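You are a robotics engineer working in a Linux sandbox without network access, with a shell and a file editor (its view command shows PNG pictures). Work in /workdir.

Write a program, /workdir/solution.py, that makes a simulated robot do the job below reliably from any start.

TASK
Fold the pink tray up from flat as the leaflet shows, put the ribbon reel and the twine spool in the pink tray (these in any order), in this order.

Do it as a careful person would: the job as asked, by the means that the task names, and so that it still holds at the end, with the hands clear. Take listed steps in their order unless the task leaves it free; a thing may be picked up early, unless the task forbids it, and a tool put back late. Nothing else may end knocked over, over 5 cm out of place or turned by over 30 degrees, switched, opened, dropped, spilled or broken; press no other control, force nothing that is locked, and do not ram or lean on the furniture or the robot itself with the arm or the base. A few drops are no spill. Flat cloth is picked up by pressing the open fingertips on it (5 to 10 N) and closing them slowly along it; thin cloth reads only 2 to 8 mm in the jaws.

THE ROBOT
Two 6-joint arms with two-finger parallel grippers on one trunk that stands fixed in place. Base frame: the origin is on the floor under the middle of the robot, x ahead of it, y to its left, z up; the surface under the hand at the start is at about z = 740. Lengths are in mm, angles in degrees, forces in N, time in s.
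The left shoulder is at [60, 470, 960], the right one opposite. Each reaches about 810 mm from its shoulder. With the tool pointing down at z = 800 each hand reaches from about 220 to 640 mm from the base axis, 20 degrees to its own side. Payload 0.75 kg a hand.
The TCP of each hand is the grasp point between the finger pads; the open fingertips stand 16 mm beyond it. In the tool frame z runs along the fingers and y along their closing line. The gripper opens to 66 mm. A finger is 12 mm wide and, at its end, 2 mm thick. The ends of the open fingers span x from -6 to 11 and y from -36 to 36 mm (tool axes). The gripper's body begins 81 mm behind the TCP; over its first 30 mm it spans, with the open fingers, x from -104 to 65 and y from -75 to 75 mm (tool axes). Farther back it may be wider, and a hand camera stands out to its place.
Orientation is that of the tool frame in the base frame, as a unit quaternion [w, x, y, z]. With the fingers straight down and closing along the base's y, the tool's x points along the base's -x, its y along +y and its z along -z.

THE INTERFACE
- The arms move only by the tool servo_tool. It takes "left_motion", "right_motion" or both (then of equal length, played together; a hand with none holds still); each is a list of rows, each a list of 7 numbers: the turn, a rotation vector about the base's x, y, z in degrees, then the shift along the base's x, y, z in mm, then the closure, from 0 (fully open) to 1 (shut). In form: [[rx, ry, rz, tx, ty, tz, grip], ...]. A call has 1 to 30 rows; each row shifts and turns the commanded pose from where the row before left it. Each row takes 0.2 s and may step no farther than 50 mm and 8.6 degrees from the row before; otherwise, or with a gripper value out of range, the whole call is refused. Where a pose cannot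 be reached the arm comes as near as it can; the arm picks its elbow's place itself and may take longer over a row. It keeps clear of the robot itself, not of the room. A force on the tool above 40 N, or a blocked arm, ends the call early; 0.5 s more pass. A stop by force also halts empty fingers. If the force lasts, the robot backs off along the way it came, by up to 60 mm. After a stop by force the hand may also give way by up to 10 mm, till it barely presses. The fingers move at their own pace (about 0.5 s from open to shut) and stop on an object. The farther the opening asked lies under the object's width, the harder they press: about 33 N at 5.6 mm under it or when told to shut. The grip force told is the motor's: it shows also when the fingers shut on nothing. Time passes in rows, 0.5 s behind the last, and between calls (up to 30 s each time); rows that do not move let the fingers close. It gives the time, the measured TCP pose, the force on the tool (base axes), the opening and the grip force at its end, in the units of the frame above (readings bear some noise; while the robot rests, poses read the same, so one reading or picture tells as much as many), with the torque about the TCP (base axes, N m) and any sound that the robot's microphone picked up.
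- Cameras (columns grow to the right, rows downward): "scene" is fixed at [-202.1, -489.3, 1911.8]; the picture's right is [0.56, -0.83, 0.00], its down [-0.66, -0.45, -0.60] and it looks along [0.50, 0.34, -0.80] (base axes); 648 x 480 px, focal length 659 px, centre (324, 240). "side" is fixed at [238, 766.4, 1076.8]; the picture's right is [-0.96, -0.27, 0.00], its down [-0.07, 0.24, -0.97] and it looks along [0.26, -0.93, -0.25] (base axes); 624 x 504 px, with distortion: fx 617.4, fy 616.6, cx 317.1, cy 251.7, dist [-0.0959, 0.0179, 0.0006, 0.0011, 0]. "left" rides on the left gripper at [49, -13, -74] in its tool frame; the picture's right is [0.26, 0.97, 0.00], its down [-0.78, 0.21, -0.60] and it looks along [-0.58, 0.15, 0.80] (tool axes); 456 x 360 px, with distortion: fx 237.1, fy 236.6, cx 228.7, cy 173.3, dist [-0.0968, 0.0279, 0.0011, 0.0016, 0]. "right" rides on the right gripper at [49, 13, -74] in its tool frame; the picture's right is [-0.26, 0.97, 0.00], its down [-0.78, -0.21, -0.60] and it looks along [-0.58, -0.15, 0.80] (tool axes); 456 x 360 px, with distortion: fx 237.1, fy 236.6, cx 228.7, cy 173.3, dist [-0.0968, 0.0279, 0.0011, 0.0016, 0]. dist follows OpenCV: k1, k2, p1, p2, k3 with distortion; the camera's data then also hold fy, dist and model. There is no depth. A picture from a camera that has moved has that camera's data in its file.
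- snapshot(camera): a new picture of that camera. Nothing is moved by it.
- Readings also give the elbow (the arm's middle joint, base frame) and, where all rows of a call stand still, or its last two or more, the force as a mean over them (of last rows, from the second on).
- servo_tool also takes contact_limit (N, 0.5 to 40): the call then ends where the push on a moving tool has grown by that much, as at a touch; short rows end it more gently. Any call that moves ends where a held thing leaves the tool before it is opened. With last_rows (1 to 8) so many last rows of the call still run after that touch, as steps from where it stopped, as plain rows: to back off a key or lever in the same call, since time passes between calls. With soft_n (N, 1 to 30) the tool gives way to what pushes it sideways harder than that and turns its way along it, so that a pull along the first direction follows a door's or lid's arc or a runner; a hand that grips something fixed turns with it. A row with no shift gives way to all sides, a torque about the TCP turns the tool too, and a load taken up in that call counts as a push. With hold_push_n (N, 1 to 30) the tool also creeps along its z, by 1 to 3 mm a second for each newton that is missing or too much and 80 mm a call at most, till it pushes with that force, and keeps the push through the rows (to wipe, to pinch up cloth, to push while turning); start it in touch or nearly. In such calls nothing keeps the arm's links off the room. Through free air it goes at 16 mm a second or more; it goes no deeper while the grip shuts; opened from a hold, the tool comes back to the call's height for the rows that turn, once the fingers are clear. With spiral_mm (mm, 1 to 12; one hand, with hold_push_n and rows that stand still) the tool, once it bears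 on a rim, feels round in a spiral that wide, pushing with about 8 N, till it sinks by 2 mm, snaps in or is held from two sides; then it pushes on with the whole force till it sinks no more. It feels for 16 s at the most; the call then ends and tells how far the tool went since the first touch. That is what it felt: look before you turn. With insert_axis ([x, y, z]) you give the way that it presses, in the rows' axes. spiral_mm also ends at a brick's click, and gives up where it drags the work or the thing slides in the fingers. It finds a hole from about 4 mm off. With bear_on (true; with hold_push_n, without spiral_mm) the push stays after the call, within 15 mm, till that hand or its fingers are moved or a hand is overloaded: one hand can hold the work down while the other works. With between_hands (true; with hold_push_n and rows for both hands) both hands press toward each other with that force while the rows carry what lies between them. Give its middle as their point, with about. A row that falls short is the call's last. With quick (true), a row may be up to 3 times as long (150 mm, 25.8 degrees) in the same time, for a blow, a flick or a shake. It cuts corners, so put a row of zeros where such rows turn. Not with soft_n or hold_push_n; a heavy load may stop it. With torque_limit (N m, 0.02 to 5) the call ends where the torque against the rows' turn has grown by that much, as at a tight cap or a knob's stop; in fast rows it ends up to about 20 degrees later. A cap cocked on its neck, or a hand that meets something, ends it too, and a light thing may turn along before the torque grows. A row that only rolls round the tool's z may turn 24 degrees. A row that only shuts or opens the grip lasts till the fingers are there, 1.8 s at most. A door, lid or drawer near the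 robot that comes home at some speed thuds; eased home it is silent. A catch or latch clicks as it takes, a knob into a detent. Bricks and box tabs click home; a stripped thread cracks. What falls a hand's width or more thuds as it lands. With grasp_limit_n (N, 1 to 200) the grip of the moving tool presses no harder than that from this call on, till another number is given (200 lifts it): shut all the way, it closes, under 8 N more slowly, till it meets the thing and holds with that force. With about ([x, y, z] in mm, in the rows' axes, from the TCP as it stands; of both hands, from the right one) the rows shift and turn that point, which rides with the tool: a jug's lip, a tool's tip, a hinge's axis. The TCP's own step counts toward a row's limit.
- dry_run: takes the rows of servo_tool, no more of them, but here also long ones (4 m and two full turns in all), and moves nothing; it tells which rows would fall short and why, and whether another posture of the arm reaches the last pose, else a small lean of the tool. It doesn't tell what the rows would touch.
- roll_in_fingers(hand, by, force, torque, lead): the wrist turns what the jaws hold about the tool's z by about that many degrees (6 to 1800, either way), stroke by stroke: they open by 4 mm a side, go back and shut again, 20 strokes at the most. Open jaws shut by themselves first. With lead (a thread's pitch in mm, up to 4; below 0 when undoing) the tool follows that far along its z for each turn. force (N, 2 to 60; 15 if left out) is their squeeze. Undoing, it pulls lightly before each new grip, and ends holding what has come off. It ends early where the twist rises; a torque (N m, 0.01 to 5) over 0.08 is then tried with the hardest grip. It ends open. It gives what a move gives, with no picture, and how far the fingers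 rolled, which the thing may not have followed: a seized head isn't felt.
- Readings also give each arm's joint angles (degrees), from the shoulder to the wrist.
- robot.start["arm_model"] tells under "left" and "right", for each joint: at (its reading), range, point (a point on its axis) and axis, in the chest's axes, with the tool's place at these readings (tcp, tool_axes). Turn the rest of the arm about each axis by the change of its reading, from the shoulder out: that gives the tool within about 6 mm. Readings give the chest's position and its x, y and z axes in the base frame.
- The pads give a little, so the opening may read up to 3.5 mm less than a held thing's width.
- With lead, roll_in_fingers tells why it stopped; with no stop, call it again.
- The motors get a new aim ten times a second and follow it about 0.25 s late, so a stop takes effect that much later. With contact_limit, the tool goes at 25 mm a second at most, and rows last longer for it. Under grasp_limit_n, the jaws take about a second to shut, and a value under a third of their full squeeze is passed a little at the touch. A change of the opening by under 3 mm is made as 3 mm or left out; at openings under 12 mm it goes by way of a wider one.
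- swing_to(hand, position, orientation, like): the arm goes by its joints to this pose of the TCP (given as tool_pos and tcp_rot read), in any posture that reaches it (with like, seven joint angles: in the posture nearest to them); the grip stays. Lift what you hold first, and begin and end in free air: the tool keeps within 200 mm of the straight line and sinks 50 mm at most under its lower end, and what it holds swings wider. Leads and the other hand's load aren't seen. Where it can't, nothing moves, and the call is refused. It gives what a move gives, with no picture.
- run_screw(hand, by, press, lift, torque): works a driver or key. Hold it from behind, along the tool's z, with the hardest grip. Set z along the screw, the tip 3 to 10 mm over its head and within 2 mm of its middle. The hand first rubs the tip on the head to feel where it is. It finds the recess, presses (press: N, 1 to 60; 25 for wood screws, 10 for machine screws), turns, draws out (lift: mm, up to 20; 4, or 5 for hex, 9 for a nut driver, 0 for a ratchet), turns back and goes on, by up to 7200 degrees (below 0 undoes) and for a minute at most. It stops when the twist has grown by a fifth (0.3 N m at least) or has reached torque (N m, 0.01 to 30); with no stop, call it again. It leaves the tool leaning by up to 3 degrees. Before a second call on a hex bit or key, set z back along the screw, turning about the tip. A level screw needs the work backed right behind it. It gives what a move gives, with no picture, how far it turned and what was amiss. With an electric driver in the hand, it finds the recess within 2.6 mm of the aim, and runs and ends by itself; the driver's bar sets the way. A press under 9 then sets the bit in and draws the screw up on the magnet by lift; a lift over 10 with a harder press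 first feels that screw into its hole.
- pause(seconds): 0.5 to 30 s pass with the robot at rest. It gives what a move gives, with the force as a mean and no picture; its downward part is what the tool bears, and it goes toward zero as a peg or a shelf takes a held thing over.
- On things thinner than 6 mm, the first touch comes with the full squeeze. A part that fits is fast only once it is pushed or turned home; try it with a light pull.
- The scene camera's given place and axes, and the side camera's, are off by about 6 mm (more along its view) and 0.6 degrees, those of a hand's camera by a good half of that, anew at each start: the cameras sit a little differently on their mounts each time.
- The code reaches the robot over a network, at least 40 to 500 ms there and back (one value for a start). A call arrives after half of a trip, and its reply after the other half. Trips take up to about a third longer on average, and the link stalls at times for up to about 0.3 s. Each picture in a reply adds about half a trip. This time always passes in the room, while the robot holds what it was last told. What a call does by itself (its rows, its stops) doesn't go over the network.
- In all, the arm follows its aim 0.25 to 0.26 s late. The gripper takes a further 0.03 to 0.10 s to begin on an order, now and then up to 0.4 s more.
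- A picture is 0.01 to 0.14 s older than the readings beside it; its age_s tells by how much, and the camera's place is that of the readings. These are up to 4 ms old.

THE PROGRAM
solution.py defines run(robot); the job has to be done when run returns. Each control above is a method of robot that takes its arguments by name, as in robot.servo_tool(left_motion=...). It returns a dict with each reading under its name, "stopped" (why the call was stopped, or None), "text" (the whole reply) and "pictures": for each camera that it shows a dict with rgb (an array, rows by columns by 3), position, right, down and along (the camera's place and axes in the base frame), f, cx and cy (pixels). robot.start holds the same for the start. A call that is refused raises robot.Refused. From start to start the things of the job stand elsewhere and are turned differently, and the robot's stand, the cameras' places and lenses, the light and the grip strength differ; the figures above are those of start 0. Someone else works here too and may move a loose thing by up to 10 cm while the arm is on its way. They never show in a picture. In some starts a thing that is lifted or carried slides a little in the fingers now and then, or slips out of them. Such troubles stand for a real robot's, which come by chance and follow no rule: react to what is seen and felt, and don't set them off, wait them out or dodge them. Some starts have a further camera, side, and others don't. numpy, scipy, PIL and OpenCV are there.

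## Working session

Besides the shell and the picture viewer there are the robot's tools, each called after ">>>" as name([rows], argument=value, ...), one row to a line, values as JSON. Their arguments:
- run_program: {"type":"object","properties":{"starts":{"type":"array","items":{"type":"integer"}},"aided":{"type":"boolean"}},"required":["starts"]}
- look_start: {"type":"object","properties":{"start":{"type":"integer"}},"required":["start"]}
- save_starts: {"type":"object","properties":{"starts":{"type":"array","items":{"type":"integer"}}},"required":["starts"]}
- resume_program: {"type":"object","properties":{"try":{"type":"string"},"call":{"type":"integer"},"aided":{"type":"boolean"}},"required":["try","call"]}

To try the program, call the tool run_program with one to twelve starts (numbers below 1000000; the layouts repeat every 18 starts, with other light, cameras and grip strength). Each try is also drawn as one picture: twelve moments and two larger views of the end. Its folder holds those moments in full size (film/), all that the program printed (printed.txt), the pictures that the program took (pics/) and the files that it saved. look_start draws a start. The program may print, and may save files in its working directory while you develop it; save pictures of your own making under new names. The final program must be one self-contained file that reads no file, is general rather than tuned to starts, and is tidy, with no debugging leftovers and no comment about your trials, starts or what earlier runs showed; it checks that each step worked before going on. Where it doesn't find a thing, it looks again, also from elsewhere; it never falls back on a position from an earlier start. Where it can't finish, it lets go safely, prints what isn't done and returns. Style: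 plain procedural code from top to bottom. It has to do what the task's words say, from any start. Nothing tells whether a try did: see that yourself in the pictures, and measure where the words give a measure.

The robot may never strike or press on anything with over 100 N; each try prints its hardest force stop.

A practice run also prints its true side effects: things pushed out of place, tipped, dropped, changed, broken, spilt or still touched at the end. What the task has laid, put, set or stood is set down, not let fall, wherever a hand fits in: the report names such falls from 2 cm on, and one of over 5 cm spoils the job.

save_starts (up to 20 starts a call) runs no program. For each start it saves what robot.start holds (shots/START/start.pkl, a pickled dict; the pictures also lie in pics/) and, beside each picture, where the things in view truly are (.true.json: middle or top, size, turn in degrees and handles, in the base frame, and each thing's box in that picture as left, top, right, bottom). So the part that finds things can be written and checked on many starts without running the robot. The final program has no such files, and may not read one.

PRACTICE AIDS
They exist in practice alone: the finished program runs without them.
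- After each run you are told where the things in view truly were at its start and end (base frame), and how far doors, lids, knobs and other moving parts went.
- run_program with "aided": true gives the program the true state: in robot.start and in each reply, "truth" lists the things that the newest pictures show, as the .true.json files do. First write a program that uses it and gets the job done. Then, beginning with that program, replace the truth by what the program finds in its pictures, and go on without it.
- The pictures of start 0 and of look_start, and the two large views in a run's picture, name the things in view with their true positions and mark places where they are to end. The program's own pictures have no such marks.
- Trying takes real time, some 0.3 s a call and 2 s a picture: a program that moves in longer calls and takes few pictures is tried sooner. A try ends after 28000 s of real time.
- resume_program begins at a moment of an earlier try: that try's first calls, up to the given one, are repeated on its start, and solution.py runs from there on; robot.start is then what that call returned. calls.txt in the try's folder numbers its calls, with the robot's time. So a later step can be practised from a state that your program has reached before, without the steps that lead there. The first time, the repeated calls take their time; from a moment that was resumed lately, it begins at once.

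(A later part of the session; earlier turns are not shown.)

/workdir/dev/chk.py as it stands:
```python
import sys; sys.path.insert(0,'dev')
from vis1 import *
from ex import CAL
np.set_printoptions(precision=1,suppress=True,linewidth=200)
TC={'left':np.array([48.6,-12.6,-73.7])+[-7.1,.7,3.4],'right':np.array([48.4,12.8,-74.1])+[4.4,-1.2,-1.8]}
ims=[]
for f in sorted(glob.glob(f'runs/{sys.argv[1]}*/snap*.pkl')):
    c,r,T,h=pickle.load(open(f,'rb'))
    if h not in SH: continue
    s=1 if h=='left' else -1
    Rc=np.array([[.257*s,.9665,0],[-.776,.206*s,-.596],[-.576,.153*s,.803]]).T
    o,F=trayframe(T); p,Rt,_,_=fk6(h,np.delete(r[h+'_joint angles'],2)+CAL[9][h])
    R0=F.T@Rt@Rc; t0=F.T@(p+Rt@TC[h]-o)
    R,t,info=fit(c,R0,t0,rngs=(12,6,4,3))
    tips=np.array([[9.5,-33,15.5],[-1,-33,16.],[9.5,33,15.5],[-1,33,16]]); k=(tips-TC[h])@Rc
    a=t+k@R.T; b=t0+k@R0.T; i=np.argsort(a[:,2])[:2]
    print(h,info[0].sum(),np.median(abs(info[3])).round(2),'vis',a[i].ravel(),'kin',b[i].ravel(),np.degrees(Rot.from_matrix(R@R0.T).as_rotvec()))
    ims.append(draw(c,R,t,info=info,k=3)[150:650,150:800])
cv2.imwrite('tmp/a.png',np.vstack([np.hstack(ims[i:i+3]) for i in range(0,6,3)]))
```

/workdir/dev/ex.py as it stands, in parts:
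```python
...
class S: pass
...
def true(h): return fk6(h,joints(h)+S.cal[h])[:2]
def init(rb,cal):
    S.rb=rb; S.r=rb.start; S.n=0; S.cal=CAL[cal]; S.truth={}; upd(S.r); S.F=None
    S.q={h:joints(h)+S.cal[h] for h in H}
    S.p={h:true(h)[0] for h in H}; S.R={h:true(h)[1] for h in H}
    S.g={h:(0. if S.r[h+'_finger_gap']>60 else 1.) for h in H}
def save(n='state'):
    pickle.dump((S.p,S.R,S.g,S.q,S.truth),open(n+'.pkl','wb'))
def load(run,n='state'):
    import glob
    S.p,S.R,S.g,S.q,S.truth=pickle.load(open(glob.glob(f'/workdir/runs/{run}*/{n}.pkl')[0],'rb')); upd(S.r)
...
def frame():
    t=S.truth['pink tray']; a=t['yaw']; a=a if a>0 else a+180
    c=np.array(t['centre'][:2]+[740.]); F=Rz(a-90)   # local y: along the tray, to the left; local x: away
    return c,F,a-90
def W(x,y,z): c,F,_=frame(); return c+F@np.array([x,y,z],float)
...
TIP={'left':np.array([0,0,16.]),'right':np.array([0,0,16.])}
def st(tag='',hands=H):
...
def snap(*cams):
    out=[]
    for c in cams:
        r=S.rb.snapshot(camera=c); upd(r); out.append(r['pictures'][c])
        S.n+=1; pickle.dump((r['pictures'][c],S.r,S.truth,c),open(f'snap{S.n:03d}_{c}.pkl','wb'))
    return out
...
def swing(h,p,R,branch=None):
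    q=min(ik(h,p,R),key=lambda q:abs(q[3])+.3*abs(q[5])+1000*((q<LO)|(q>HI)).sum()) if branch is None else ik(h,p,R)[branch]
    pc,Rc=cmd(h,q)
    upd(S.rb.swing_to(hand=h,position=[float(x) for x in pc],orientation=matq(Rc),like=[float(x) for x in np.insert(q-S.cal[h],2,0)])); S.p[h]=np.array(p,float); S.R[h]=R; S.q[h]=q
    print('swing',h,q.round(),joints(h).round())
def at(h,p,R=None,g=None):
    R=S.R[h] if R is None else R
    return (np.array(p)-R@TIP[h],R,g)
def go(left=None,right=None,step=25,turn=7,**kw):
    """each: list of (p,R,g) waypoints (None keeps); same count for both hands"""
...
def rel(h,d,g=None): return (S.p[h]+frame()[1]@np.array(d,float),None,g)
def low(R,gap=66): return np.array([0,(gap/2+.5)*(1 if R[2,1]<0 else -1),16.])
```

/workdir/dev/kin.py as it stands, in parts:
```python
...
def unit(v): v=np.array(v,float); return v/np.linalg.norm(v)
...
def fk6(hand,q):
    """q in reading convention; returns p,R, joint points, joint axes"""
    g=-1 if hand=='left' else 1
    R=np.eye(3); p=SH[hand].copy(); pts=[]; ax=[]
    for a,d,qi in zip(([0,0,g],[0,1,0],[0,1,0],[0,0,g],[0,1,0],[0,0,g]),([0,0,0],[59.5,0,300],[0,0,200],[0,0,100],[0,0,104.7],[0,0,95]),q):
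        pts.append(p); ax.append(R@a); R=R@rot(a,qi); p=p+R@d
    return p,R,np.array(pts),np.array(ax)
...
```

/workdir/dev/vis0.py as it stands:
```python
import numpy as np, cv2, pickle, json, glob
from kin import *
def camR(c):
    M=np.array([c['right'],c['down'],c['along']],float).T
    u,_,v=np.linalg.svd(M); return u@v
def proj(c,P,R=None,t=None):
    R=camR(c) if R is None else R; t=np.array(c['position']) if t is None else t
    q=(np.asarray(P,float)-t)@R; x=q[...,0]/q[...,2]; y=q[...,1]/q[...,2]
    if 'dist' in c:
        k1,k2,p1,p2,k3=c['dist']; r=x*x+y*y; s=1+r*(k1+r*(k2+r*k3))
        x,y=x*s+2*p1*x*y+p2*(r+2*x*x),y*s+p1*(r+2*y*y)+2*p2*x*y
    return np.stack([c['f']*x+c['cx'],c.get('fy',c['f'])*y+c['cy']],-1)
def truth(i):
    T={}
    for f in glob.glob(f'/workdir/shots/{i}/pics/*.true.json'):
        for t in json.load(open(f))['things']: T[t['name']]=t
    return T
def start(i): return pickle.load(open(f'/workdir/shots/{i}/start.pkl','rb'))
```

>>> run_program(starts=[9], aided=true)

```text
start 9: the program ran to its end; ended at 36 s after 35 calls; force stops 1, the hardest at 40 N; side effects: ct box is still touched; picture: runs/007_start9/film.png
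truly, at the start (base frame, mm): pink tray middle [352.0, 71.0, 741.0], turned -97.0 degrees; ribbon reel middle [463.0, 372.0, 750.0], turned -128.0 degrees; pink tray inside top [356.0, 70.0, 743.0], turned -97.0 degrees; twine spool middle [458.0, -329.0, 755.0], turned 75.0 degrees; pink tray right inner wall middle [326.0, -129.0, 741.0], turned to 0.0 degrees (shut 90.0, open 0.0); pink tray right wall top middle [330.0, -97.0, 741.0], turned to 0.0 degrees (shut 90.0, open 0.0); pink tray right outer wall middle [334.0, -65.0, 741.0], turned to 0.0 degrees (shut 90.0, open 0.0); pink tray right back ear middle [428.0, -75.0, 741.0], turned to 0.0 degrees (shut 90.0, open 0.0); pink tray right front ear middle [241.0, -50.0, 741.0], turned to 0.0 degrees (shut 90.0, open 0.0); pink tray left outer wall middle [370.0, 207.0, 741.0], turned to 0.0 degrees (shut 90.0, open 0.0); pink tray left front ear middle [276.0, 217.0, 741.0], turned to 0.0 degrees (shut 90.0, open 0.0); pink tray front wall middle [257.0, 83.0, 741.0], turned to 0.0 degrees (shut 90.0, open 0.0); pink tray back wall middle [447.0, 59.0, 741.0], turned to 0.0 degrees (shut 90.0, open 0.0); pink tray left wall top middle [374.0, 239.0, 741.0], turned to 0.0 degrees (shut 90.0, open 0.0); pink tray left inner wall middle [378.0, 271.0, 741.0], turned to 0.0 degrees (shut 90.0, open 0.0); pink tray left back ear middle [463.0, 192.0, 741.0], turned to 0.0 degrees (shut 90.0, open 0.0)
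truly, at the end (base frame, mm): pink tray middle [357.0, 84.0, 741.0], turned -97.0 degrees; ribbon reel middle [463.0, 372.0, 750.0], turned -128.0 degrees; pink tray inside top [361.0, 84.0, 743.0], turned -97.0 degrees; twine spool middle [458.0, -329.0, 755.0], turned 75.0 degrees; pink tray right inner wall middle [332.0, -116.0, 742.0], turned to -0.0 degrees (shut 90.0, open 0.0); pink tray right wall top middle [336.0, -84.0, 742.0], turned to -0.0 degrees (shut 90.0, open 0.0); pink tray right outer wall middle [340.0, -52.0, 742.0], turned to 0.0 degrees (shut 90.0, open 0.0); pink tray front wall middle [262.0, 96.0, 742.0], turned to 0.0 degrees (shut 90.0, open 0.0); pink tray back wall middle [452.0, 72.0, 742.0], turned to 0.0 degrees (shut 90.0, open 0.0); pink tray left outer wall middle [374.0, 221.0, 742.0], turned to 0.0 degrees (shut 90.0, open 0.0); pink tray right front ear middle [247.0, -38.0, 742.0], turned to 0.0 degrees (shut 90.0, open 0.0); pink tray right back ear middle [434.0, -61.0, 742.0], turned to 0.0 degrees (shut 90.0, open 0.0); pink tray left front ear middle [280.0, 229.0, 742.0], turned to 0.0 degrees (shut 90.0, open 0.0); pink tray left wall top middle [378.0, 253.0, 742.0], turned to 0.0 degrees (shut 90.0, open 0.0); pink tray left back ear middle [467.0, 206.0, 742.0], turned to 0.0 degrees (shut 90.0, open 0.0); pink tray left inner wall middle [382.0, 284.0, 742.0], turned to -0.0 degrees (shut 90.0, open 0.0)
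truly, parts that move: pink tray right inner wall turns from 90 (shut) to 0 (open) degrees: 0 at the start, 0 to 0 on the way, -0 at the end; pink tray right wall top turns from 90 (shut) to 0 (open) degrees: 0 at the start, 0 to 0 on the way, -0 at the end; pink tray right outer wall turns from 90 (shut) to 0 (open) degrees: 0 at the start, 0 to 0 on the way, 0 at the end; pink tray right back ear turns from 90 (shut) to 0 (open) degrees: 0 at the start, 0 to 0 on the way, 0 at the end; pink tray right front ear turns from 90 (shut) to 0 (open) degrees: 0 at the start, 0 to 0 on the way, 0 at the end; pink tray left outer wall turns from 90 (shut) to 0 (open) degrees: 0 at the start, 0 to 0 on the way, 0 at the end; pink tray left front ear turns from 90 (shut) to 0 (open) degrees: 0 at the start, 0 to 0 on the way, 0 at the end; pink tray front wall turns from 90 (shut) to 0 (open) degrees: 0 at the start, 0 to 0 on the way, 0 at the end
[0.9 0.1 0.9] F[-3. -4. 4.] g66.0
z12[-0.5 0.3 0.7 -0.2 -0.3 0.3] t=19.5 tray 353,69,741 y-97 t0 |r tip[-1.8 -252.3 7. ] e[-1.2 -6.7 -5.2] r[1. 0.1 0.9] F[-2. -4. 4.] g66.0
z10[-0.3 0.2 0.6 0.2 -0.4 0.1] t=20.6 tray 354,69,741 y-97 t0 |r tip[-2.6 -250.7 6. ] e[-1.2 -5.1 -4.2] r[0.8 -0. 0.8] F[-1. -2. 3.] g66.0
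z8[-0.2 0. 0.8 -0. -0.4 0.3] t=21.7 tray 354,69,741 y-97 t0 |r tip[-3.2 -251.4 4.1] e[-2.7 -5.8 -4.2] r[0.9 0.1 0.8] F[-3. -6. 9.] g66.0
z6[-0.2 -0.2 0.9 -0.5 -0.5 0.6] t=22.8 tray 354,69,741 y-97 t0 |r tip[-3.1 -251.4 3.5] e[-2.7 -5.9 -2.7] r[0.9 0.1 0.6] F[-4. -8. 12.] g66.0
y-240[-0.8 -0.2 1.5 0. -0.1 -0.4] t=24.0 tray 354,69,741 y-97 t0 |r tip[-3.1 -251.2 3.7] e[-2.5 -10.6 -4.5] r[1. 0.1 0.9] F[-8. -14. 12.] g66.0
y-236[-1.3 -0.4 1.8 -0.4 -0. 0.1] t=24.9 tray 354,69,741 y-97 t0 |r tip[-2. -250.6 4.1] e[-1.2 -14. -4.2] r[1.1 0. 1.4] F[-11. -22. 21.] g66.0
y-232[-1.8 -0.6 2.1 -0.9 0.1 0.5] t=25.8 tray 354,69,741 y-97 t0 |r tip[-1.7 -249.9 3.9] e[-0.6 -17.2 -4.5] r[1.3 0.1 1.8] F[-11. -25. 26.] g66.0
y-228[0.5 0.5 -0.6 -1.9 -1.1 4.1] t=26.9 tray 354,68,741 y-97 t0 |r tip[-2.1 -247.5 3.8] e[-0.7 -0. -4.6] r[1.4 0.2 2. ] F[0. 1. 3.] g65.7 STOP stopped in row 1 (right hand): the force on the tool passed its limit 
y-224[-0.1 0. -0.1 -2.8 -0.8 4.6] t=27.9 tray 354,71,741 y-97 t0 |r tip[-0.7 -231.3 5.5] e[0.3 -3.6 -2.8] r[1.3 0.2 2.2] F[-3. -5. 4.] g66.0
y-220[-0.4 -0.1 -0.1 -2.6 -0.9 4.4] t=28.8 tray 356,76,741 y-97 t0 |r tip[0. -230.8 6.3] e[2.7 -4.9 -2. ] r[1.3 -0.2 2.2] F[-3. -7. 5.] g66.0
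y-216[-0.6 -0.2 -0. -2.4 -0.7 4.1] t=29.7 tray 357,83,741 y-97 t0 |r tip[2.6 -229. 6.8] e[4. -5.3 -1.5] r[1.1 -0.4 2.3] F[-2. -7. 8.] g66.0
up[-0.6 0.4 -0.1 -1.9 -0.6 3.5] t=30.9 tray 357,83,741 y-97 t0 |r tip[2.1 -228.4 6.5] e[3.6 -5.6 -4.8] r[1.2 -0.2 2.4] F[-2. -5. 2.] g66.0
up[-0.6 0.9 -0.3 -2. -0.6 3.7] t=31.8 tray 357,84,741 y-97 t0 |r tip[2. -228.7 6.8] e[3.6 -5.8 -7.6] r[1.5 -0.1 2.6] F[-1. -4. -0.] g66.0
up[-0.4 1.3 -0.3 -2.6 -0.7 4.3] t=32.6 tray 357,84,741 y-97 t0 |r tip[-0. -228.7 6.4] e[1.6 -6.5 -11.2] r[2. 0.3 2.6] F[1. -2. -4.] g66.0
up[-0.3 1.4 -0.3 -2.9 -0.6 4.3] t=33.5 tray 357,84,741 y-97 t0 |r tip[-2. -227.7 8.1] e[-0.4 -6.3 -12.6] r[2.2 0.6 2.4] F[-1. -1. -5.] g66.0
up[-0.4 1.5 -0.4 -3.2 -0.6 4.6] t=34.4 tray 357,84,741 y-97 t0 |r tip[-1.3 -227.1 10.9] e[0.3 -6.7 -12.8] r[2.3 0.6 2.4] F[0. -1. -6.] g66.0
up[-0.3 1.5 -0.3 -2.8 -0.5 4.3] t=35.3 tray 357,84,741 y-97 t0 |r tip[-2. -225.6 13.7] e[-0.4 -6.3 -12.9] r[2.2 0.6 2.4] F[-0. -0. -5.] g66.0
```

```bash
cd /workdir; cut -c1-200 runs/007*/printed.txt | sed 's/t=.*t0//' | head -22
```

```text
swing left [51. 31. 93.  1. 50. -6.] [49. 33. 91.  3. 54. -4.]
over[0.2 0.1 0.3 -0.2 0.1 0.3]  |l tip[-3.2 31. 17.6] e[-3.1 0.9 -2.4] r[-0. 0.5 0. ] F[1. -1. 3.] g0.0
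z14[0.2 0.3 0.3 -0.2 0.1 0.2]  |l tip[-3.3 31.2 10.4] e[-3.2 1. -3.6] r[-0. 0.6 0.1] F[-0. 0. 2.] g0.0
z12[0.2 0.4 0.2 -0.2 -0.1 0.2]  |l tip[-3. 30.9 8.1] e[-2.9 0.8 -3.9] r[-0. 0.5 0.1] F[0. -1. 3.] g0.0
z10[0.2 0.4 0.2 -0.1 -0.1 0.2]  |l tip[-3.2 30.7 5.7] e[-3.1 0.6 -4.3] r[0. 0.5 0.1] F[0. -0. 3.] g0.0
z8[0.1 0.2 0.3 -0.1 0.1 0.2]  |l tip[-3.1 31.8 5.3] e[-3. 1.7 -2.7] r[0. 0.6 -0. ] F[-1. 1. 9.] g0.0
z6[0.1 -0.1 0.3 -0.1 0.3 0.2]  |l tip[-2.9 31.6 5.3] e[-2.8 1.4 -0.7] r[0. 0.5 -0. ] F[-3. 1. 10.] g0.0
z4[0.1 -0.3 0.3 -0.1 0.6 0.1]  |l tip[-2.9 31.6 5.3] e[-2.8 1.4 1.3] r[0. 0.5 0.1] F[-3. 3. 13.] g0.0
z2[0.1 -0.6 0.3 -0.1 0.8 0.1]  |l tip[-2.9 31.6 5.3] e[-2.8 1.4 3.3] r[0. 0.5 0.1] F[-4. 4. 16.] g0.0
z0[0.1 -0.9 0.3 -0.1 1. 0.2]  |l tip[-2.6 31.3 5.4] e[-2.5 1.2 5.4] r[0. 0.4 0.1] F[-6. 5. 19.] g0.0
z-2[0.1 -1.1 0.3 0. 1. 0.2]  |l tip[-3.3 31.5 5.4] e[-2.2 0.6 7.4] r[0. 0.2 -0. ] F[-6. 4. 21.] g0.0
z-4[0.1 -1.5 0.6 0. 1. 0.1]  |l tip[-2.7 31.7 5.4] e[-2.5 0.7 9.4] r[0. 0.1 0.1] F[-11. 9. 25.] g0.0
swing right [ 36.  19. 130.  88.  28. -37.] [ 38.  20. 130.  81.  27. -35.]
sw[0.3 0.3 0.1 -0.3 -0.1 0.4]  |r tip[-3.1 -250.4 37.3] e[-2.9 -0.2 -2.8] r[0.4 0.4 0.1] F[1. 2. 2.] g66.0
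over[-0.5 0.2 0.8 -0.1 -0.2 0.1]  |r tip[-2.2 -252.4 11.6] e[-1.7 -6.8 -4.7] r[0.9 0.1 0.9] F[-3. -4. 4.] g66.0
z12[-0.5 0.3 0.7 -0.2 -0.3 0.3]  |r tip[-1.8 -252.3 7. ] e[-1.2 -6.7 -5.2] r[1. 0.1 0.9] F[-2. -4. 4.] g66.0
z10[-0.3 0.2 0.6 0.2 -0.4 0.1]  |r tip[-2.6 -250.7 6. ] e[-1.2 -5.1 -4.2] r[0.8 -0. 0.8] F[-1. -2. 3.] g66.0
z8[-0.2 0. 0.8 -0. -0.4 0.3]  |r tip[-3.2 -251.4 4.1] e[-2.7 -5.8 -4.2] r[0.9 0.1 0.8] F[-3. -6. 9.] g66.0
z6[-0.2 -0.2 0.9 -0.5 -0.5 0.6]  |r tip[-3.1 -251.4 3.5] e[-2.7 -5.9 -2.7] r[0.9 0.1 0.6] F[-4. -8. 12.] g66.0
y-240[-0.8 -0.2 1.5 0. -0.1 -0.4]  |r tip[-3.1 -251.2 3.7] e[-2.5 -10.6 -4.5] r[1. 0.1 0.9] F[-8. -14. 12.] g66.0
y-236[-1.3 -0.4 1.8 -0.4 -0. 0.1]  |r tip[-2. -250.6 4.1] e[-1.2 -14. -4.2] r[1.1 0. 1.4] F[-11. -22. 21.] g66.0
y-232[-1.8 -0.6 2.1 -0.9 0.1 0.5]  |r tip[-1.7 -249.9 3.9] e[-0.6 -17.2 -4.5] r[1.3 0.1 1.8] F[-11. -25. 26.] g66.0
```

```bash
cd /workdir; sed -i 's/^cv2.imwrite.*/while len(ims)%3: ims.append(ims[0]*0)\ncv2.imwrite("tmp\/a.png",np.vstack([np.hstack(ims[i:i+3]) for i in range(0,len(ims),3)]))/' dev/chk.py; python3 dev/chk.py 007; python3 -c "
import sys; sys.path.insert(0,'dev')
from kin import *
import pickle
np.set_printoptions(precision=2,suppress=True,linewidth=200)
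L=pickle.load(open('runs/007_start9/log.pkl','rb'))
E=[];Tq=[]
for h,qc,q,F,T,_ in L:
    p,R,pts,ax=fk6(h,q); Tq.append([ax[j]@(np.cross((p-pts[j])/1000,F)+T) for j in range(6)]); E.append(q-qc)
E=np.array(E);Tq=np.array(Tq)
for j in range(6):
    a=np.polyfit(np.radians(E[:28,j]),Tq[:28,j],1); print(j,a,np.std(Tq[:28,j]-np.polyval(a,np.radians(E[:28,j]))), Tq[:,j].min(),Tq[:,j].max())
"
```

```text
right 81 0.09 vis [   0.2 -250.     3.   -10.3 -250.4    3.6] kin [  -0.3 -250.7    3.9  -10.8 -251.     4.3] [0.5 0.5 0.5]
right 74 0.05 vis [   1.7 -227.6    5.7   -8.8 -227.6    6.4] kin [   2.9 -229.1    7.1   -7.6 -229.     7.7] [0.5 0.6 0.4]
right 74 0.06 vis [  -1.5 -224.8   12.7  -12.  -225.    13.5] kin [  -0.5 -225.4   14.   -10.9 -225.4   14.7] [0.4 0.6 0.4]
0 [34.63 -0.03] 0.2500821402589226 -1.403318337825611 0.6259178834182613
1 [224.79  -2.35] 1.0417186869750876 -8.625052673114027 2.38520186100415
2 [134.98  -0.11] 1.6476996538250328 -1.6459376021600751 6.912576543609227
3 [ 5.14 -0.1 ] 0.35184682984271626 -1.1959887431535303 0.2591364364581486
4 [55.89  0.6 ] 0.43466043728116877 -0.45503912781407335 2.9288260336461507
5 [-1.75  0.1 ] 0.08249678576092545 -0.09721446431770568 0.3534783384574727
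```

View /workdir/tmp/a.png

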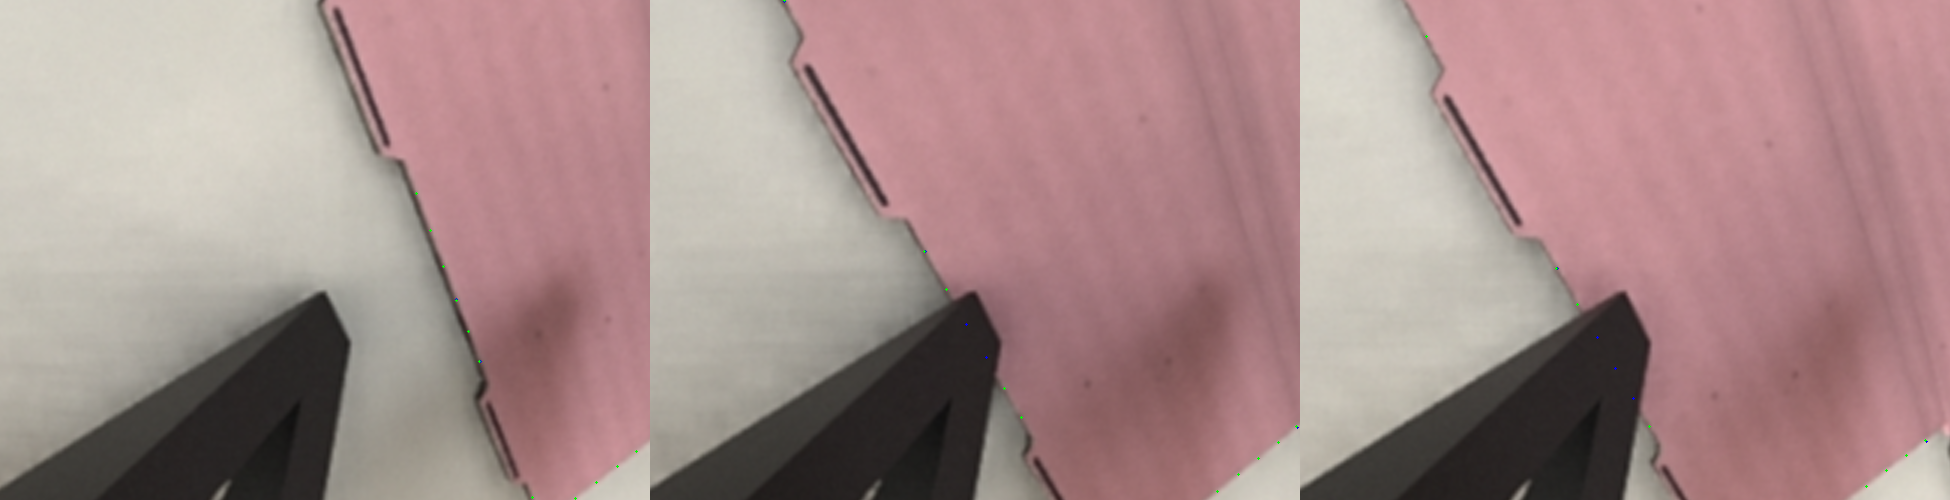

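```bash
cd /workdir; cat > tmp/r.py <<'EOF'
import sys; sys.path.insert(0,'dev')
from vis0 import *
out=[]
for i,z in [(2,830),(6,830),(2,740),(0,740),(1,740),(3,740),(4,740),(8,740),(10,740),(13,740),(14,740),(16,740)]:
    s=start(i); c=s['pictures']['scene']
    k=.45
    Y,X=np.meshgrid(np.arange(550,-700,-1/k),np.arange(900,0,-1/k))
    px=proj(c,np.dstack([X,Y,X*0+z])).astype(np.float32)-.5
    im=cv2.remap(c['rgb'][...,::-1].copy(),px[...,0],px[...,1],cv2.INTER_LINEAR)
    for a in range(100,900,100):
        cv2.line(im,(0,int((900-a)*k)),(999,int((900-a)*k)),(255,120,0)); cv2.putText(im,str(a),(2,int((900-a)*k)),0,.4,(255,0,0))
    for a in range(-600,600,200):
        cv2.line(im,(int((550-a)*k),0),(int((550-a)*k),999),(255,120,0)); cv2.putText(im,str(a),(int((550-a)*k),10),0,.4,(255,0,0))
    cv2.putText(im,f'{i} z{z}',(40,40),0,.7,(0,255,255),2)
    out.append(im)
cv2.imwrite('tmp/a.png',np.vstack([np.hstack(out[i:i+3]) for i in range(0,12,3)]))
EOF
python3 tmp/r.py
```

```text
(no output)
```

View /workdir/tmp/a.png

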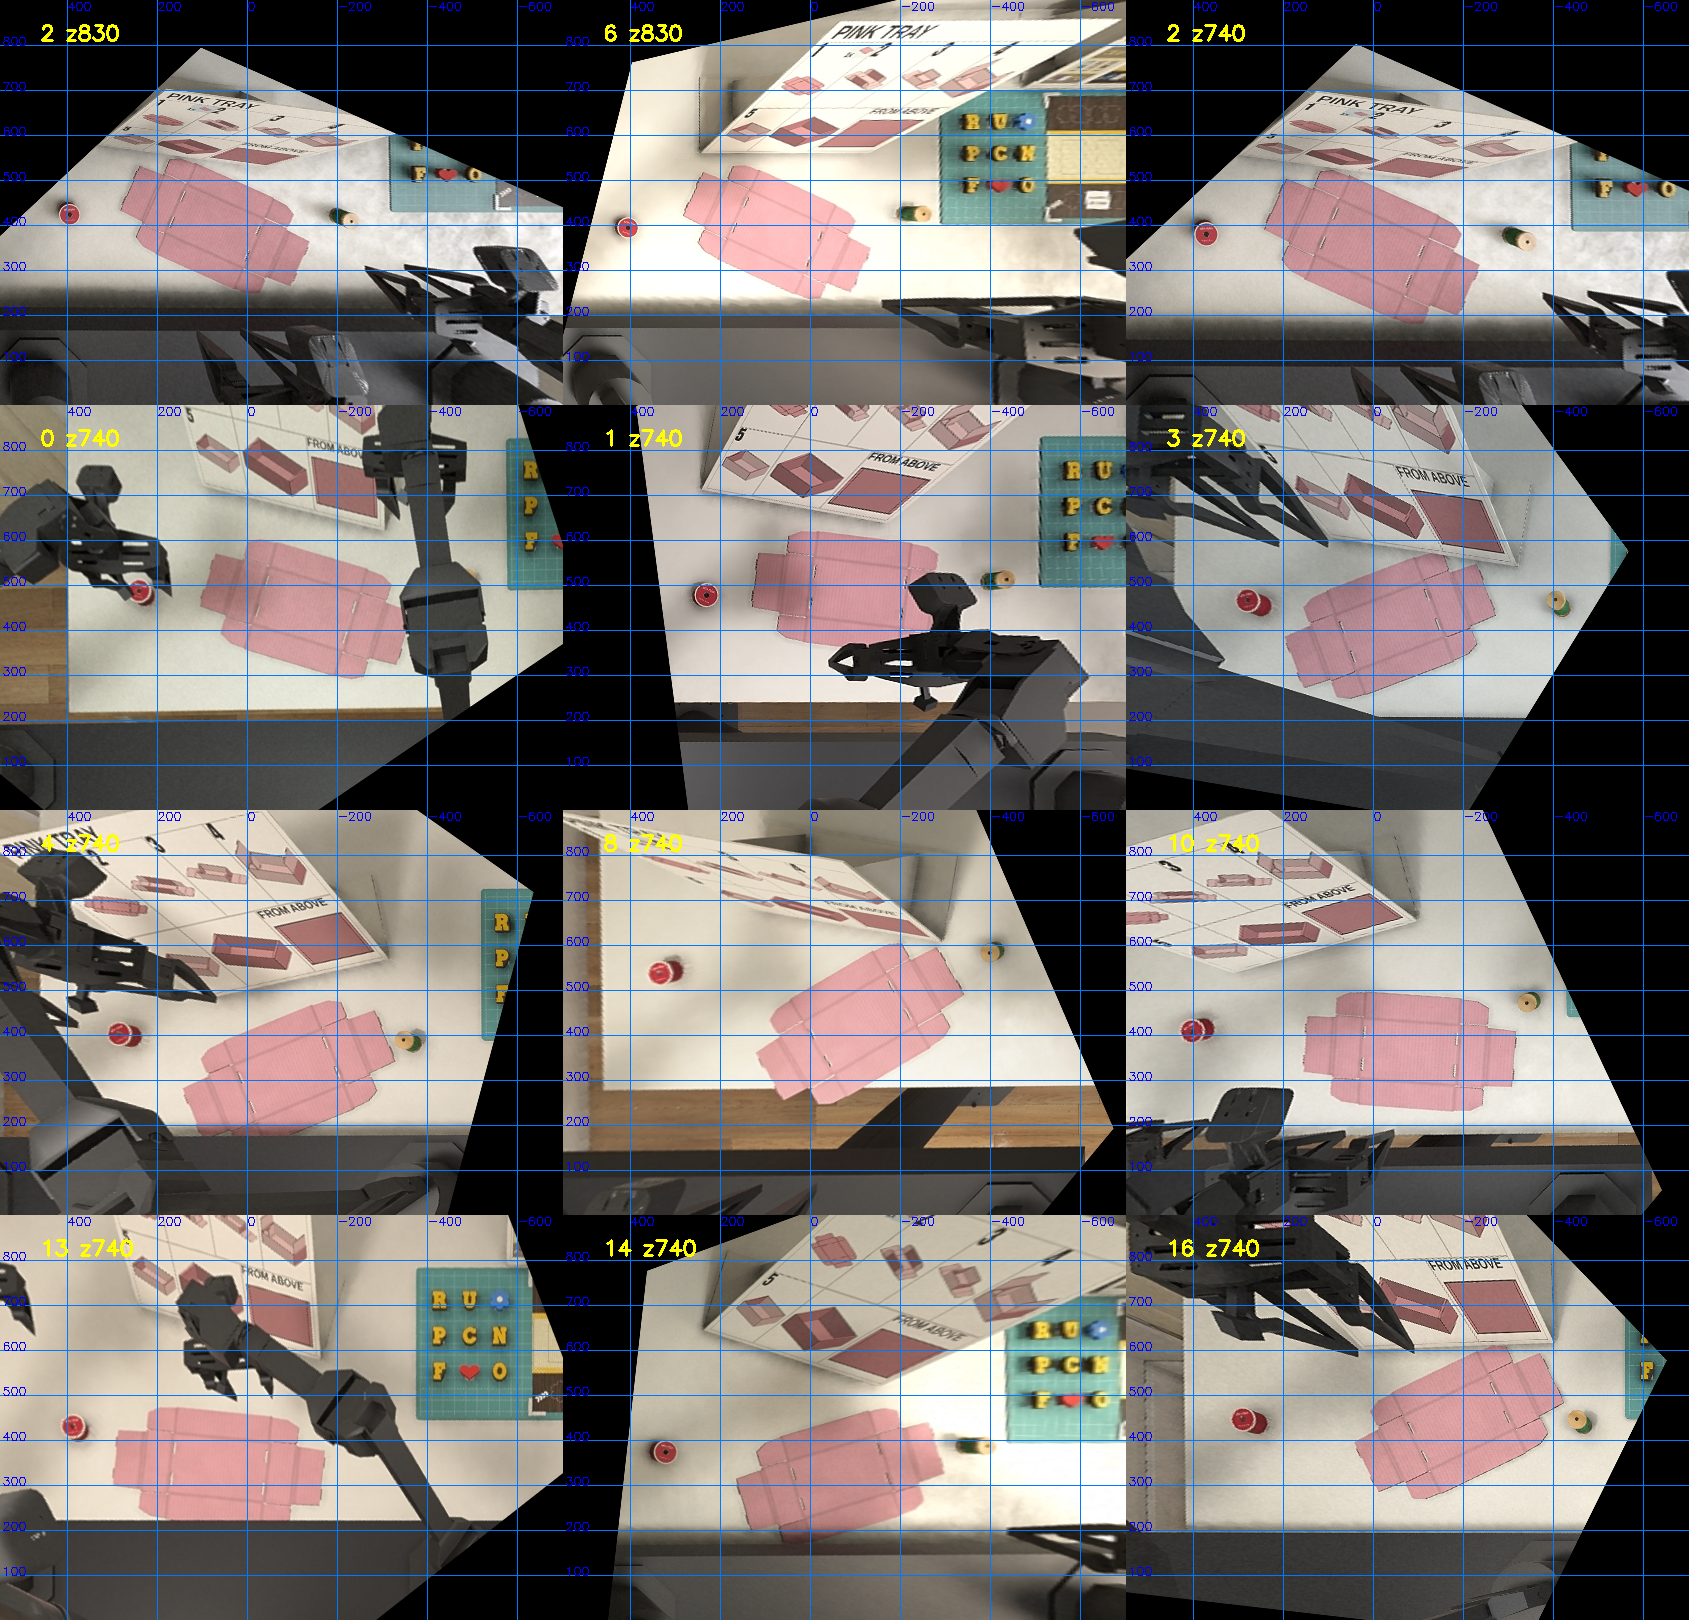

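```bash
cd /workdir; cat >> dev/ex.py <<'EOF'
def tipnow(h): p,R=true(h); return p+R@TIP[h]
def tipcmd(h): return S.p[h]+S.R[h]@TIP[h]
def land(h,press,stepmm=2.5,maxd=30):
    """lower in steps until the tip stops following; then press so many mm beyond"""
    for k in range(int(maxd/stepmm)):
        z=tipnow(h)[2]; f=S.r[h+'_contact_force'][2]
        go(**{h:[rel(h,[0,0,-stepmm])]*2}); dz=z-tipnow(h)[2]
        if dz<stepmm*.4 and S.r[h+'_contact_force'][2]>6: break
    go(**{h:rel(h,[0,0,-(press-(stepmm-dz))])}); st('landed',[h])
def frm(y,z):
    """tool frame from closing axis y and approach z, in the tray's axes"""
    z=unit(z); y=unit(np.array(y)-z*(np.array(y)@z)); return frame()[1]@np.array([np.cross(y,z),y,z]).T
EOF
cat > solution.py <<'EOF'
import sys; sys.path.insert(0,'/workdir/dev')
from ex import *
def run(robot):
    init(robot,9)
    swing('right',*at('right',W(0,-70,60),T(70,25))[:2]); go(right=(None,None,1.))
    go(right=at('right',W(0,-70,18))); land('right',8)
    h='left'
    R=frm([1,0,0],[-.15,-.3,-1]); TIP[h]=np.array([4,33.,16])
    swing(h,*at(h,W(131,60,50),R)[:2]); go(left=at(h,W(131,60,14))); land(h,0)
    snap(h)
    for k in range(5):
        go(left=rel(h,[-4,0,.5])); st('in',[h])
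    snap(h)
    for k in range(8):
        go(left=rel(h,[-1,0,4])); st('up',[h])
    snap(h)
    for k in range(3):
        go(left=rel(h,[-8,0,3])); st('on',[h])
    snap(h,'scene')
    save()
EOF
```

```text
(no output)
```

>>> run_program(starts=[9], aided=true)

```text
start 9: the program ran to its end; ended at 32 s after 34 calls; force stops 0; side effects: ct box is still touched; picture: runs/008_start9/film.png
truly, at the start (base frame, mm): pink tray middle [352.0, 71.0, 741.0], turned -97.0 degrees; ribbon reel middle [463.0, 372.0, 750.0], turned -128.0 degrees; pink tray inside top [356.0, 70.0, 743.0], turned -97.0 degrees; twine spool middle [458.0, -329.0, 755.0], turned 75.0 degrees; pink tray right inner wall middle [326.0, -129.0, 741.0], turned to 0.0 degrees (shut 90.0, open 0.0); pink tray right wall top middle [330.0, -97.0, 741.0], turned to 0.0 degrees (shut 90.0, open 0.0); pink tray right outer wall middle [334.0, -65.0, 741.0], turned to 0.0 degrees (shut 90.0, open 0.0); pink tray right back ear middle [428.0, -75.0, 741.0], turned to 0.0 degrees (shut 90.0, open 0.0); pink tray right front ear middle [241.0, -50.0, 741.0], turned to 0.0 degrees (shut 90.0, open 0.0); pink tray left outer wall middle [370.0, 207.0, 741.0], turned to 0.0 degrees (shut 90.0, open 0.0); pink tray left front ear middle [276.0, 217.0, 741.0], turned to 0.0 degrees (shut 90.0, open 0.0); pink tray front wall middle [257.0, 83.0, 741.0], turned to 0.0 degrees (shut 90.0, open 0.0); pink tray back wall middle [447.0, 59.0, 741.0], turned to 0.0 degrees (shut 90.0, open 0.0); pink tray left wall top middle [374.0, 239.0, 741.0], turned to 0.0 degrees (shut 90.0, open 0.0); pink tray left inner wall middle [378.0, 271.0, 741.0], turned to 0.0 degrees (shut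 90.0, open 0.0); pink tray left back ear middle [463.0, 192.0, 741.0], turned to 0.0 degrees (shut 90.0, open 0.0)
truly, at the end (base frame, mm): pink tray middle [344.0, 79.0, 741.0], turned -92.0 degrees; ribbon reel middle [463.0, 372.0, 750.0], turned -128.0 degrees; pink tray inside top [348.0, 79.0, 743.0], turned -92.0 degrees; twine spool middle [458.0, -329.0, 755.0], turned 75.0 degrees; pink tray right outer wall middle [340.0, -58.0, 742.0], turned to 0.0 degrees (shut 90.0, open 0.0); pink tray back wall middle [439.0, 77.0, 741.0], turned to -0.0 degrees (shut 90.0, open 0.0); pink tray right wall top middle [339.0, -90.0, 742.0], turned to -0.0 degrees (shut 90.0, open 0.0); pink tray left back ear middle [442.0, 211.0, 742.0], turned to 0.0 degrees (shut 90.0, open 0.0); pink tray right front ear middle [246.0, -52.0, 742.0], turned to 0.0 degrees (shut 90.0, open 0.0); pink tray right back ear middle [434.0, -58.0, 742.0], turned to 0.0 degrees (shut 90.0, open 0.0); pink tray left outer wall middle [348.0, 217.0, 741.0], turned to -0.0 degrees (shut 90.0, open 0.0); pink tray right inner wall middle [338.0, -122.0, 742.0], turned to -0.0 degrees (shut 90.0, open 0.0); pink tray front wall middle [248.0, 82.0, 742.0], turned to 0.0 degrees (shut 90.0, open 0.0); pink tray left wall top middle [349.0, 249.0, 741.0], turned to 0.0 degrees (shut 90.0, open 0.0); pink tray left inner wall middle [349.0, 281.0, 742.0], turned to 0.0 degrees (shut 90.0, open 0.0); pink tray left front ear middle [253.0, 217.0, 742.0], turned to 0.0 degrees (shut 90.0, open 0.0)
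truly, parts that move: pink tray right inner wall turns from 90 (shut) to 0 (open) degrees: 0 at the start, 0 to 0 on the way, -0 at the end; pink tray right wall top turns from 90 (shut) to 0 (open) degrees: 0 at the start, 0 to 0 on the way, -0 at the end; pink tray right outer wall turns from 90 (shut) to 0 (open) degrees: 0 at the start, 0 to 0 on the way, 0 at the end; pink tray right back ear turns from 90 (shut) to 0 (open) degrees: 0 at the start, 0 to 0 on the way, 0 at the end; pink tray right front ear turns from 90 (shut) to 0 (open) degrees: 0 at the start, 0 to 0 on the way, 0 at the end; pink tray left outer wall turns from 90 (shut) to 0 (open) degrees: 0 at the start, 0 to 0 on the way, -0 at the end; pink tray left front ear turns from 90 (shut) to 0 (open) degrees: 0 at the start, 0 to 0 on the way, 0 at the end; pink tray front wall turns from 90 (shut) to 0 (open) degrees: 0 at the start, 0 to 0 on the way, 0 at the end
swing right [58. 34. 92.  4. 29. -8.] [60. 36. 92. -2. 28. -6.]
landed t=8.6 tray 353,74,741 y-98 t0 |r tip[2.9 -75.4 8.4] e[2.2 -2.3 4. ] r[0.2 0.1 0.5] F[-2. -11. 17.] g0.0
swing left [ 34.  46.  69.  20.  67. -73.] [ 32.  47.  69.  23.  70. -72.]
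landed t=16.4 tray 354,75,741 y-98 t0 |l tip[126.4 60.9 3.6] e[-3.4 1. -5.1] r[0.8 0.4 -0.1] F[-3. 1. 6.] g65.7
in t=17.5 tray 354,75,741 y-98 t0 |l tip[126.4 60.5 4.4] e[0.5 0.6 -5. ] r[0.4 0.1 -0.1] F[9. -4. 5.] g66.0
in t=18.4 tray 354,75,741 y-98 t0 |l tip[125.5 61.3 4.1] e[3.5 1.4 -5.9] r[0. 0. -0.1] F[13. -6. 2.] g66.0
in t=19.3 tray 351,77,741 y-96 t0 |l tip[126.2 58.1 4. ] e[3.1 3.8 -6.4] r[0.2 0.2 -0.3] F[11. -3. 2.] g66.0
in t=20.2 tray 350,77,741 y-95 t0 |l tip[125.5 57.7 4.1] e[4.4 5.3 -6.8] r[0.2 0.2 -0.5] F[11. -3. 3.] g66.0
in t=21.1 tray 348,78,741 y-94 t0 |l tip[125.4 56.9 4.2] e[5.3 7.3 -7.3] r[0.1 0.3 -0.8] F[11. -4. 2.] g66.0
up t=22.2 tray 346,79,741 y-93 t0 |l tip[125.9 55. 4.1] e[4.1 8.3 -11.1] r[0.4 0.3 -1. ] F[10. -3. -1.] g66.0
up t=23.2 tray 345,79,741 y-92 t0 |l tip[125.4 53.7 3.5] e[2.9 9.1 -15.6] r[0.8 0.6 -0.8] F[11. -4. -5.] g66.0
up t=24.1 tray 344,79,741 y-92 t0 |l tip[122.7 53.6 6.1] e[0.4 9. -16.8] r[1.1 0.7 -0.7] F[10. -4. -3.] g66.0
up t=25.0 tray 344,79,741 y-92 t0 |l tip[117.4 50.4 7.7] e[-3.8 6. -19. ] r[1.6 1. -0.4] F[9. -5. -4.] g66.0
up t=25.9 tray 344,79,741 y-92 t0 |l tip[115.7 50. 11.4] e[-4.5 5.6 -19.3] r[1.7 0.9 -0.5] F[9. -4. -5.] g66.0
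up t=26.8 tray 344,79,741 y-92 t0 |l tip[115.4 50.3 15.8] e[-3.8 5.9 -18.9] r[1.6 0.9 -0.5] F[9. -6. -5.] g66.0
up t=27.7 tray 344,79,741 y-92 t0 |l tip[115. 50.4 20.2] e[-3.2 5.9 -18.5] r[1.6 0.8 -0.6] F[9. -5. -4.] g66.0
up t=28.6 tray 344,79,741 y-92 t0 |l tip[113.3 50.6 23.2] e[-3.8 6.1 -19.4] r[1.7 0.9 -0.6] F[10. -5. -5.] g66.0
on t=29.7 tray 344,79,741 y-92 t0 |l tip[105.1 50.1 27.9] e[-4.1 5.8 -17.8] r[1.7 1. -0.3] F[8. -5. -4.] g66.0
on t=30.6 tray 344,79,741 y-92 t0 |l tip[98.1 50.7 31.6] e[-3.1 6.4 -17.1] r[1.6 1. -0.3] F[8. -5. -3.] g66.0
on t=31.6 tray 344,79,741 y-92 t0 |l tip[90. 49.9 34.5] e[-3.2 5.6 -17.3] r[1.7 1. -0.2] F[9. -5. -4.] g66.0
```

```bash
cd /workdir; cat > solution.py <<'EOF'
import sys; sys.path.insert(0,'/workdir/dev')
from ex import *
def run(robot):
    init(robot,9)
    swing('left',*at('left',W(0,60,60),T(-70,5))[:2]); go(left=(None,None,1.))
    go(left=at('left',W(0,60,16))); land('left',10)
    h='right'
    for tilt in (10,25,40):
        R=T(90,tilt,90); TIP[h]=low(R)+[4,0,0]
        swing(h,*at(h,W(0,-236,50),R)[:2]); go(right=at(h,W(0,-234,16))); land(h,0)
        for k in range(6):
            go(right=rel(h,[0,4,1])); st('in',[h])
            if (np.array(S.r[h+'_contact_force'])@frame()[1])[1]<-14: break
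        snap(h)
        go(right=rel(h,[0,2,22]),step=6); st('up',[h])
        snap(h)
        go(right=rel(h,[0,4,12]),step=6); st('up',[h])
        go(right=rel(h,[0,-40,0])); st('back')
    save()
EOF
```

```text
(no output)
```

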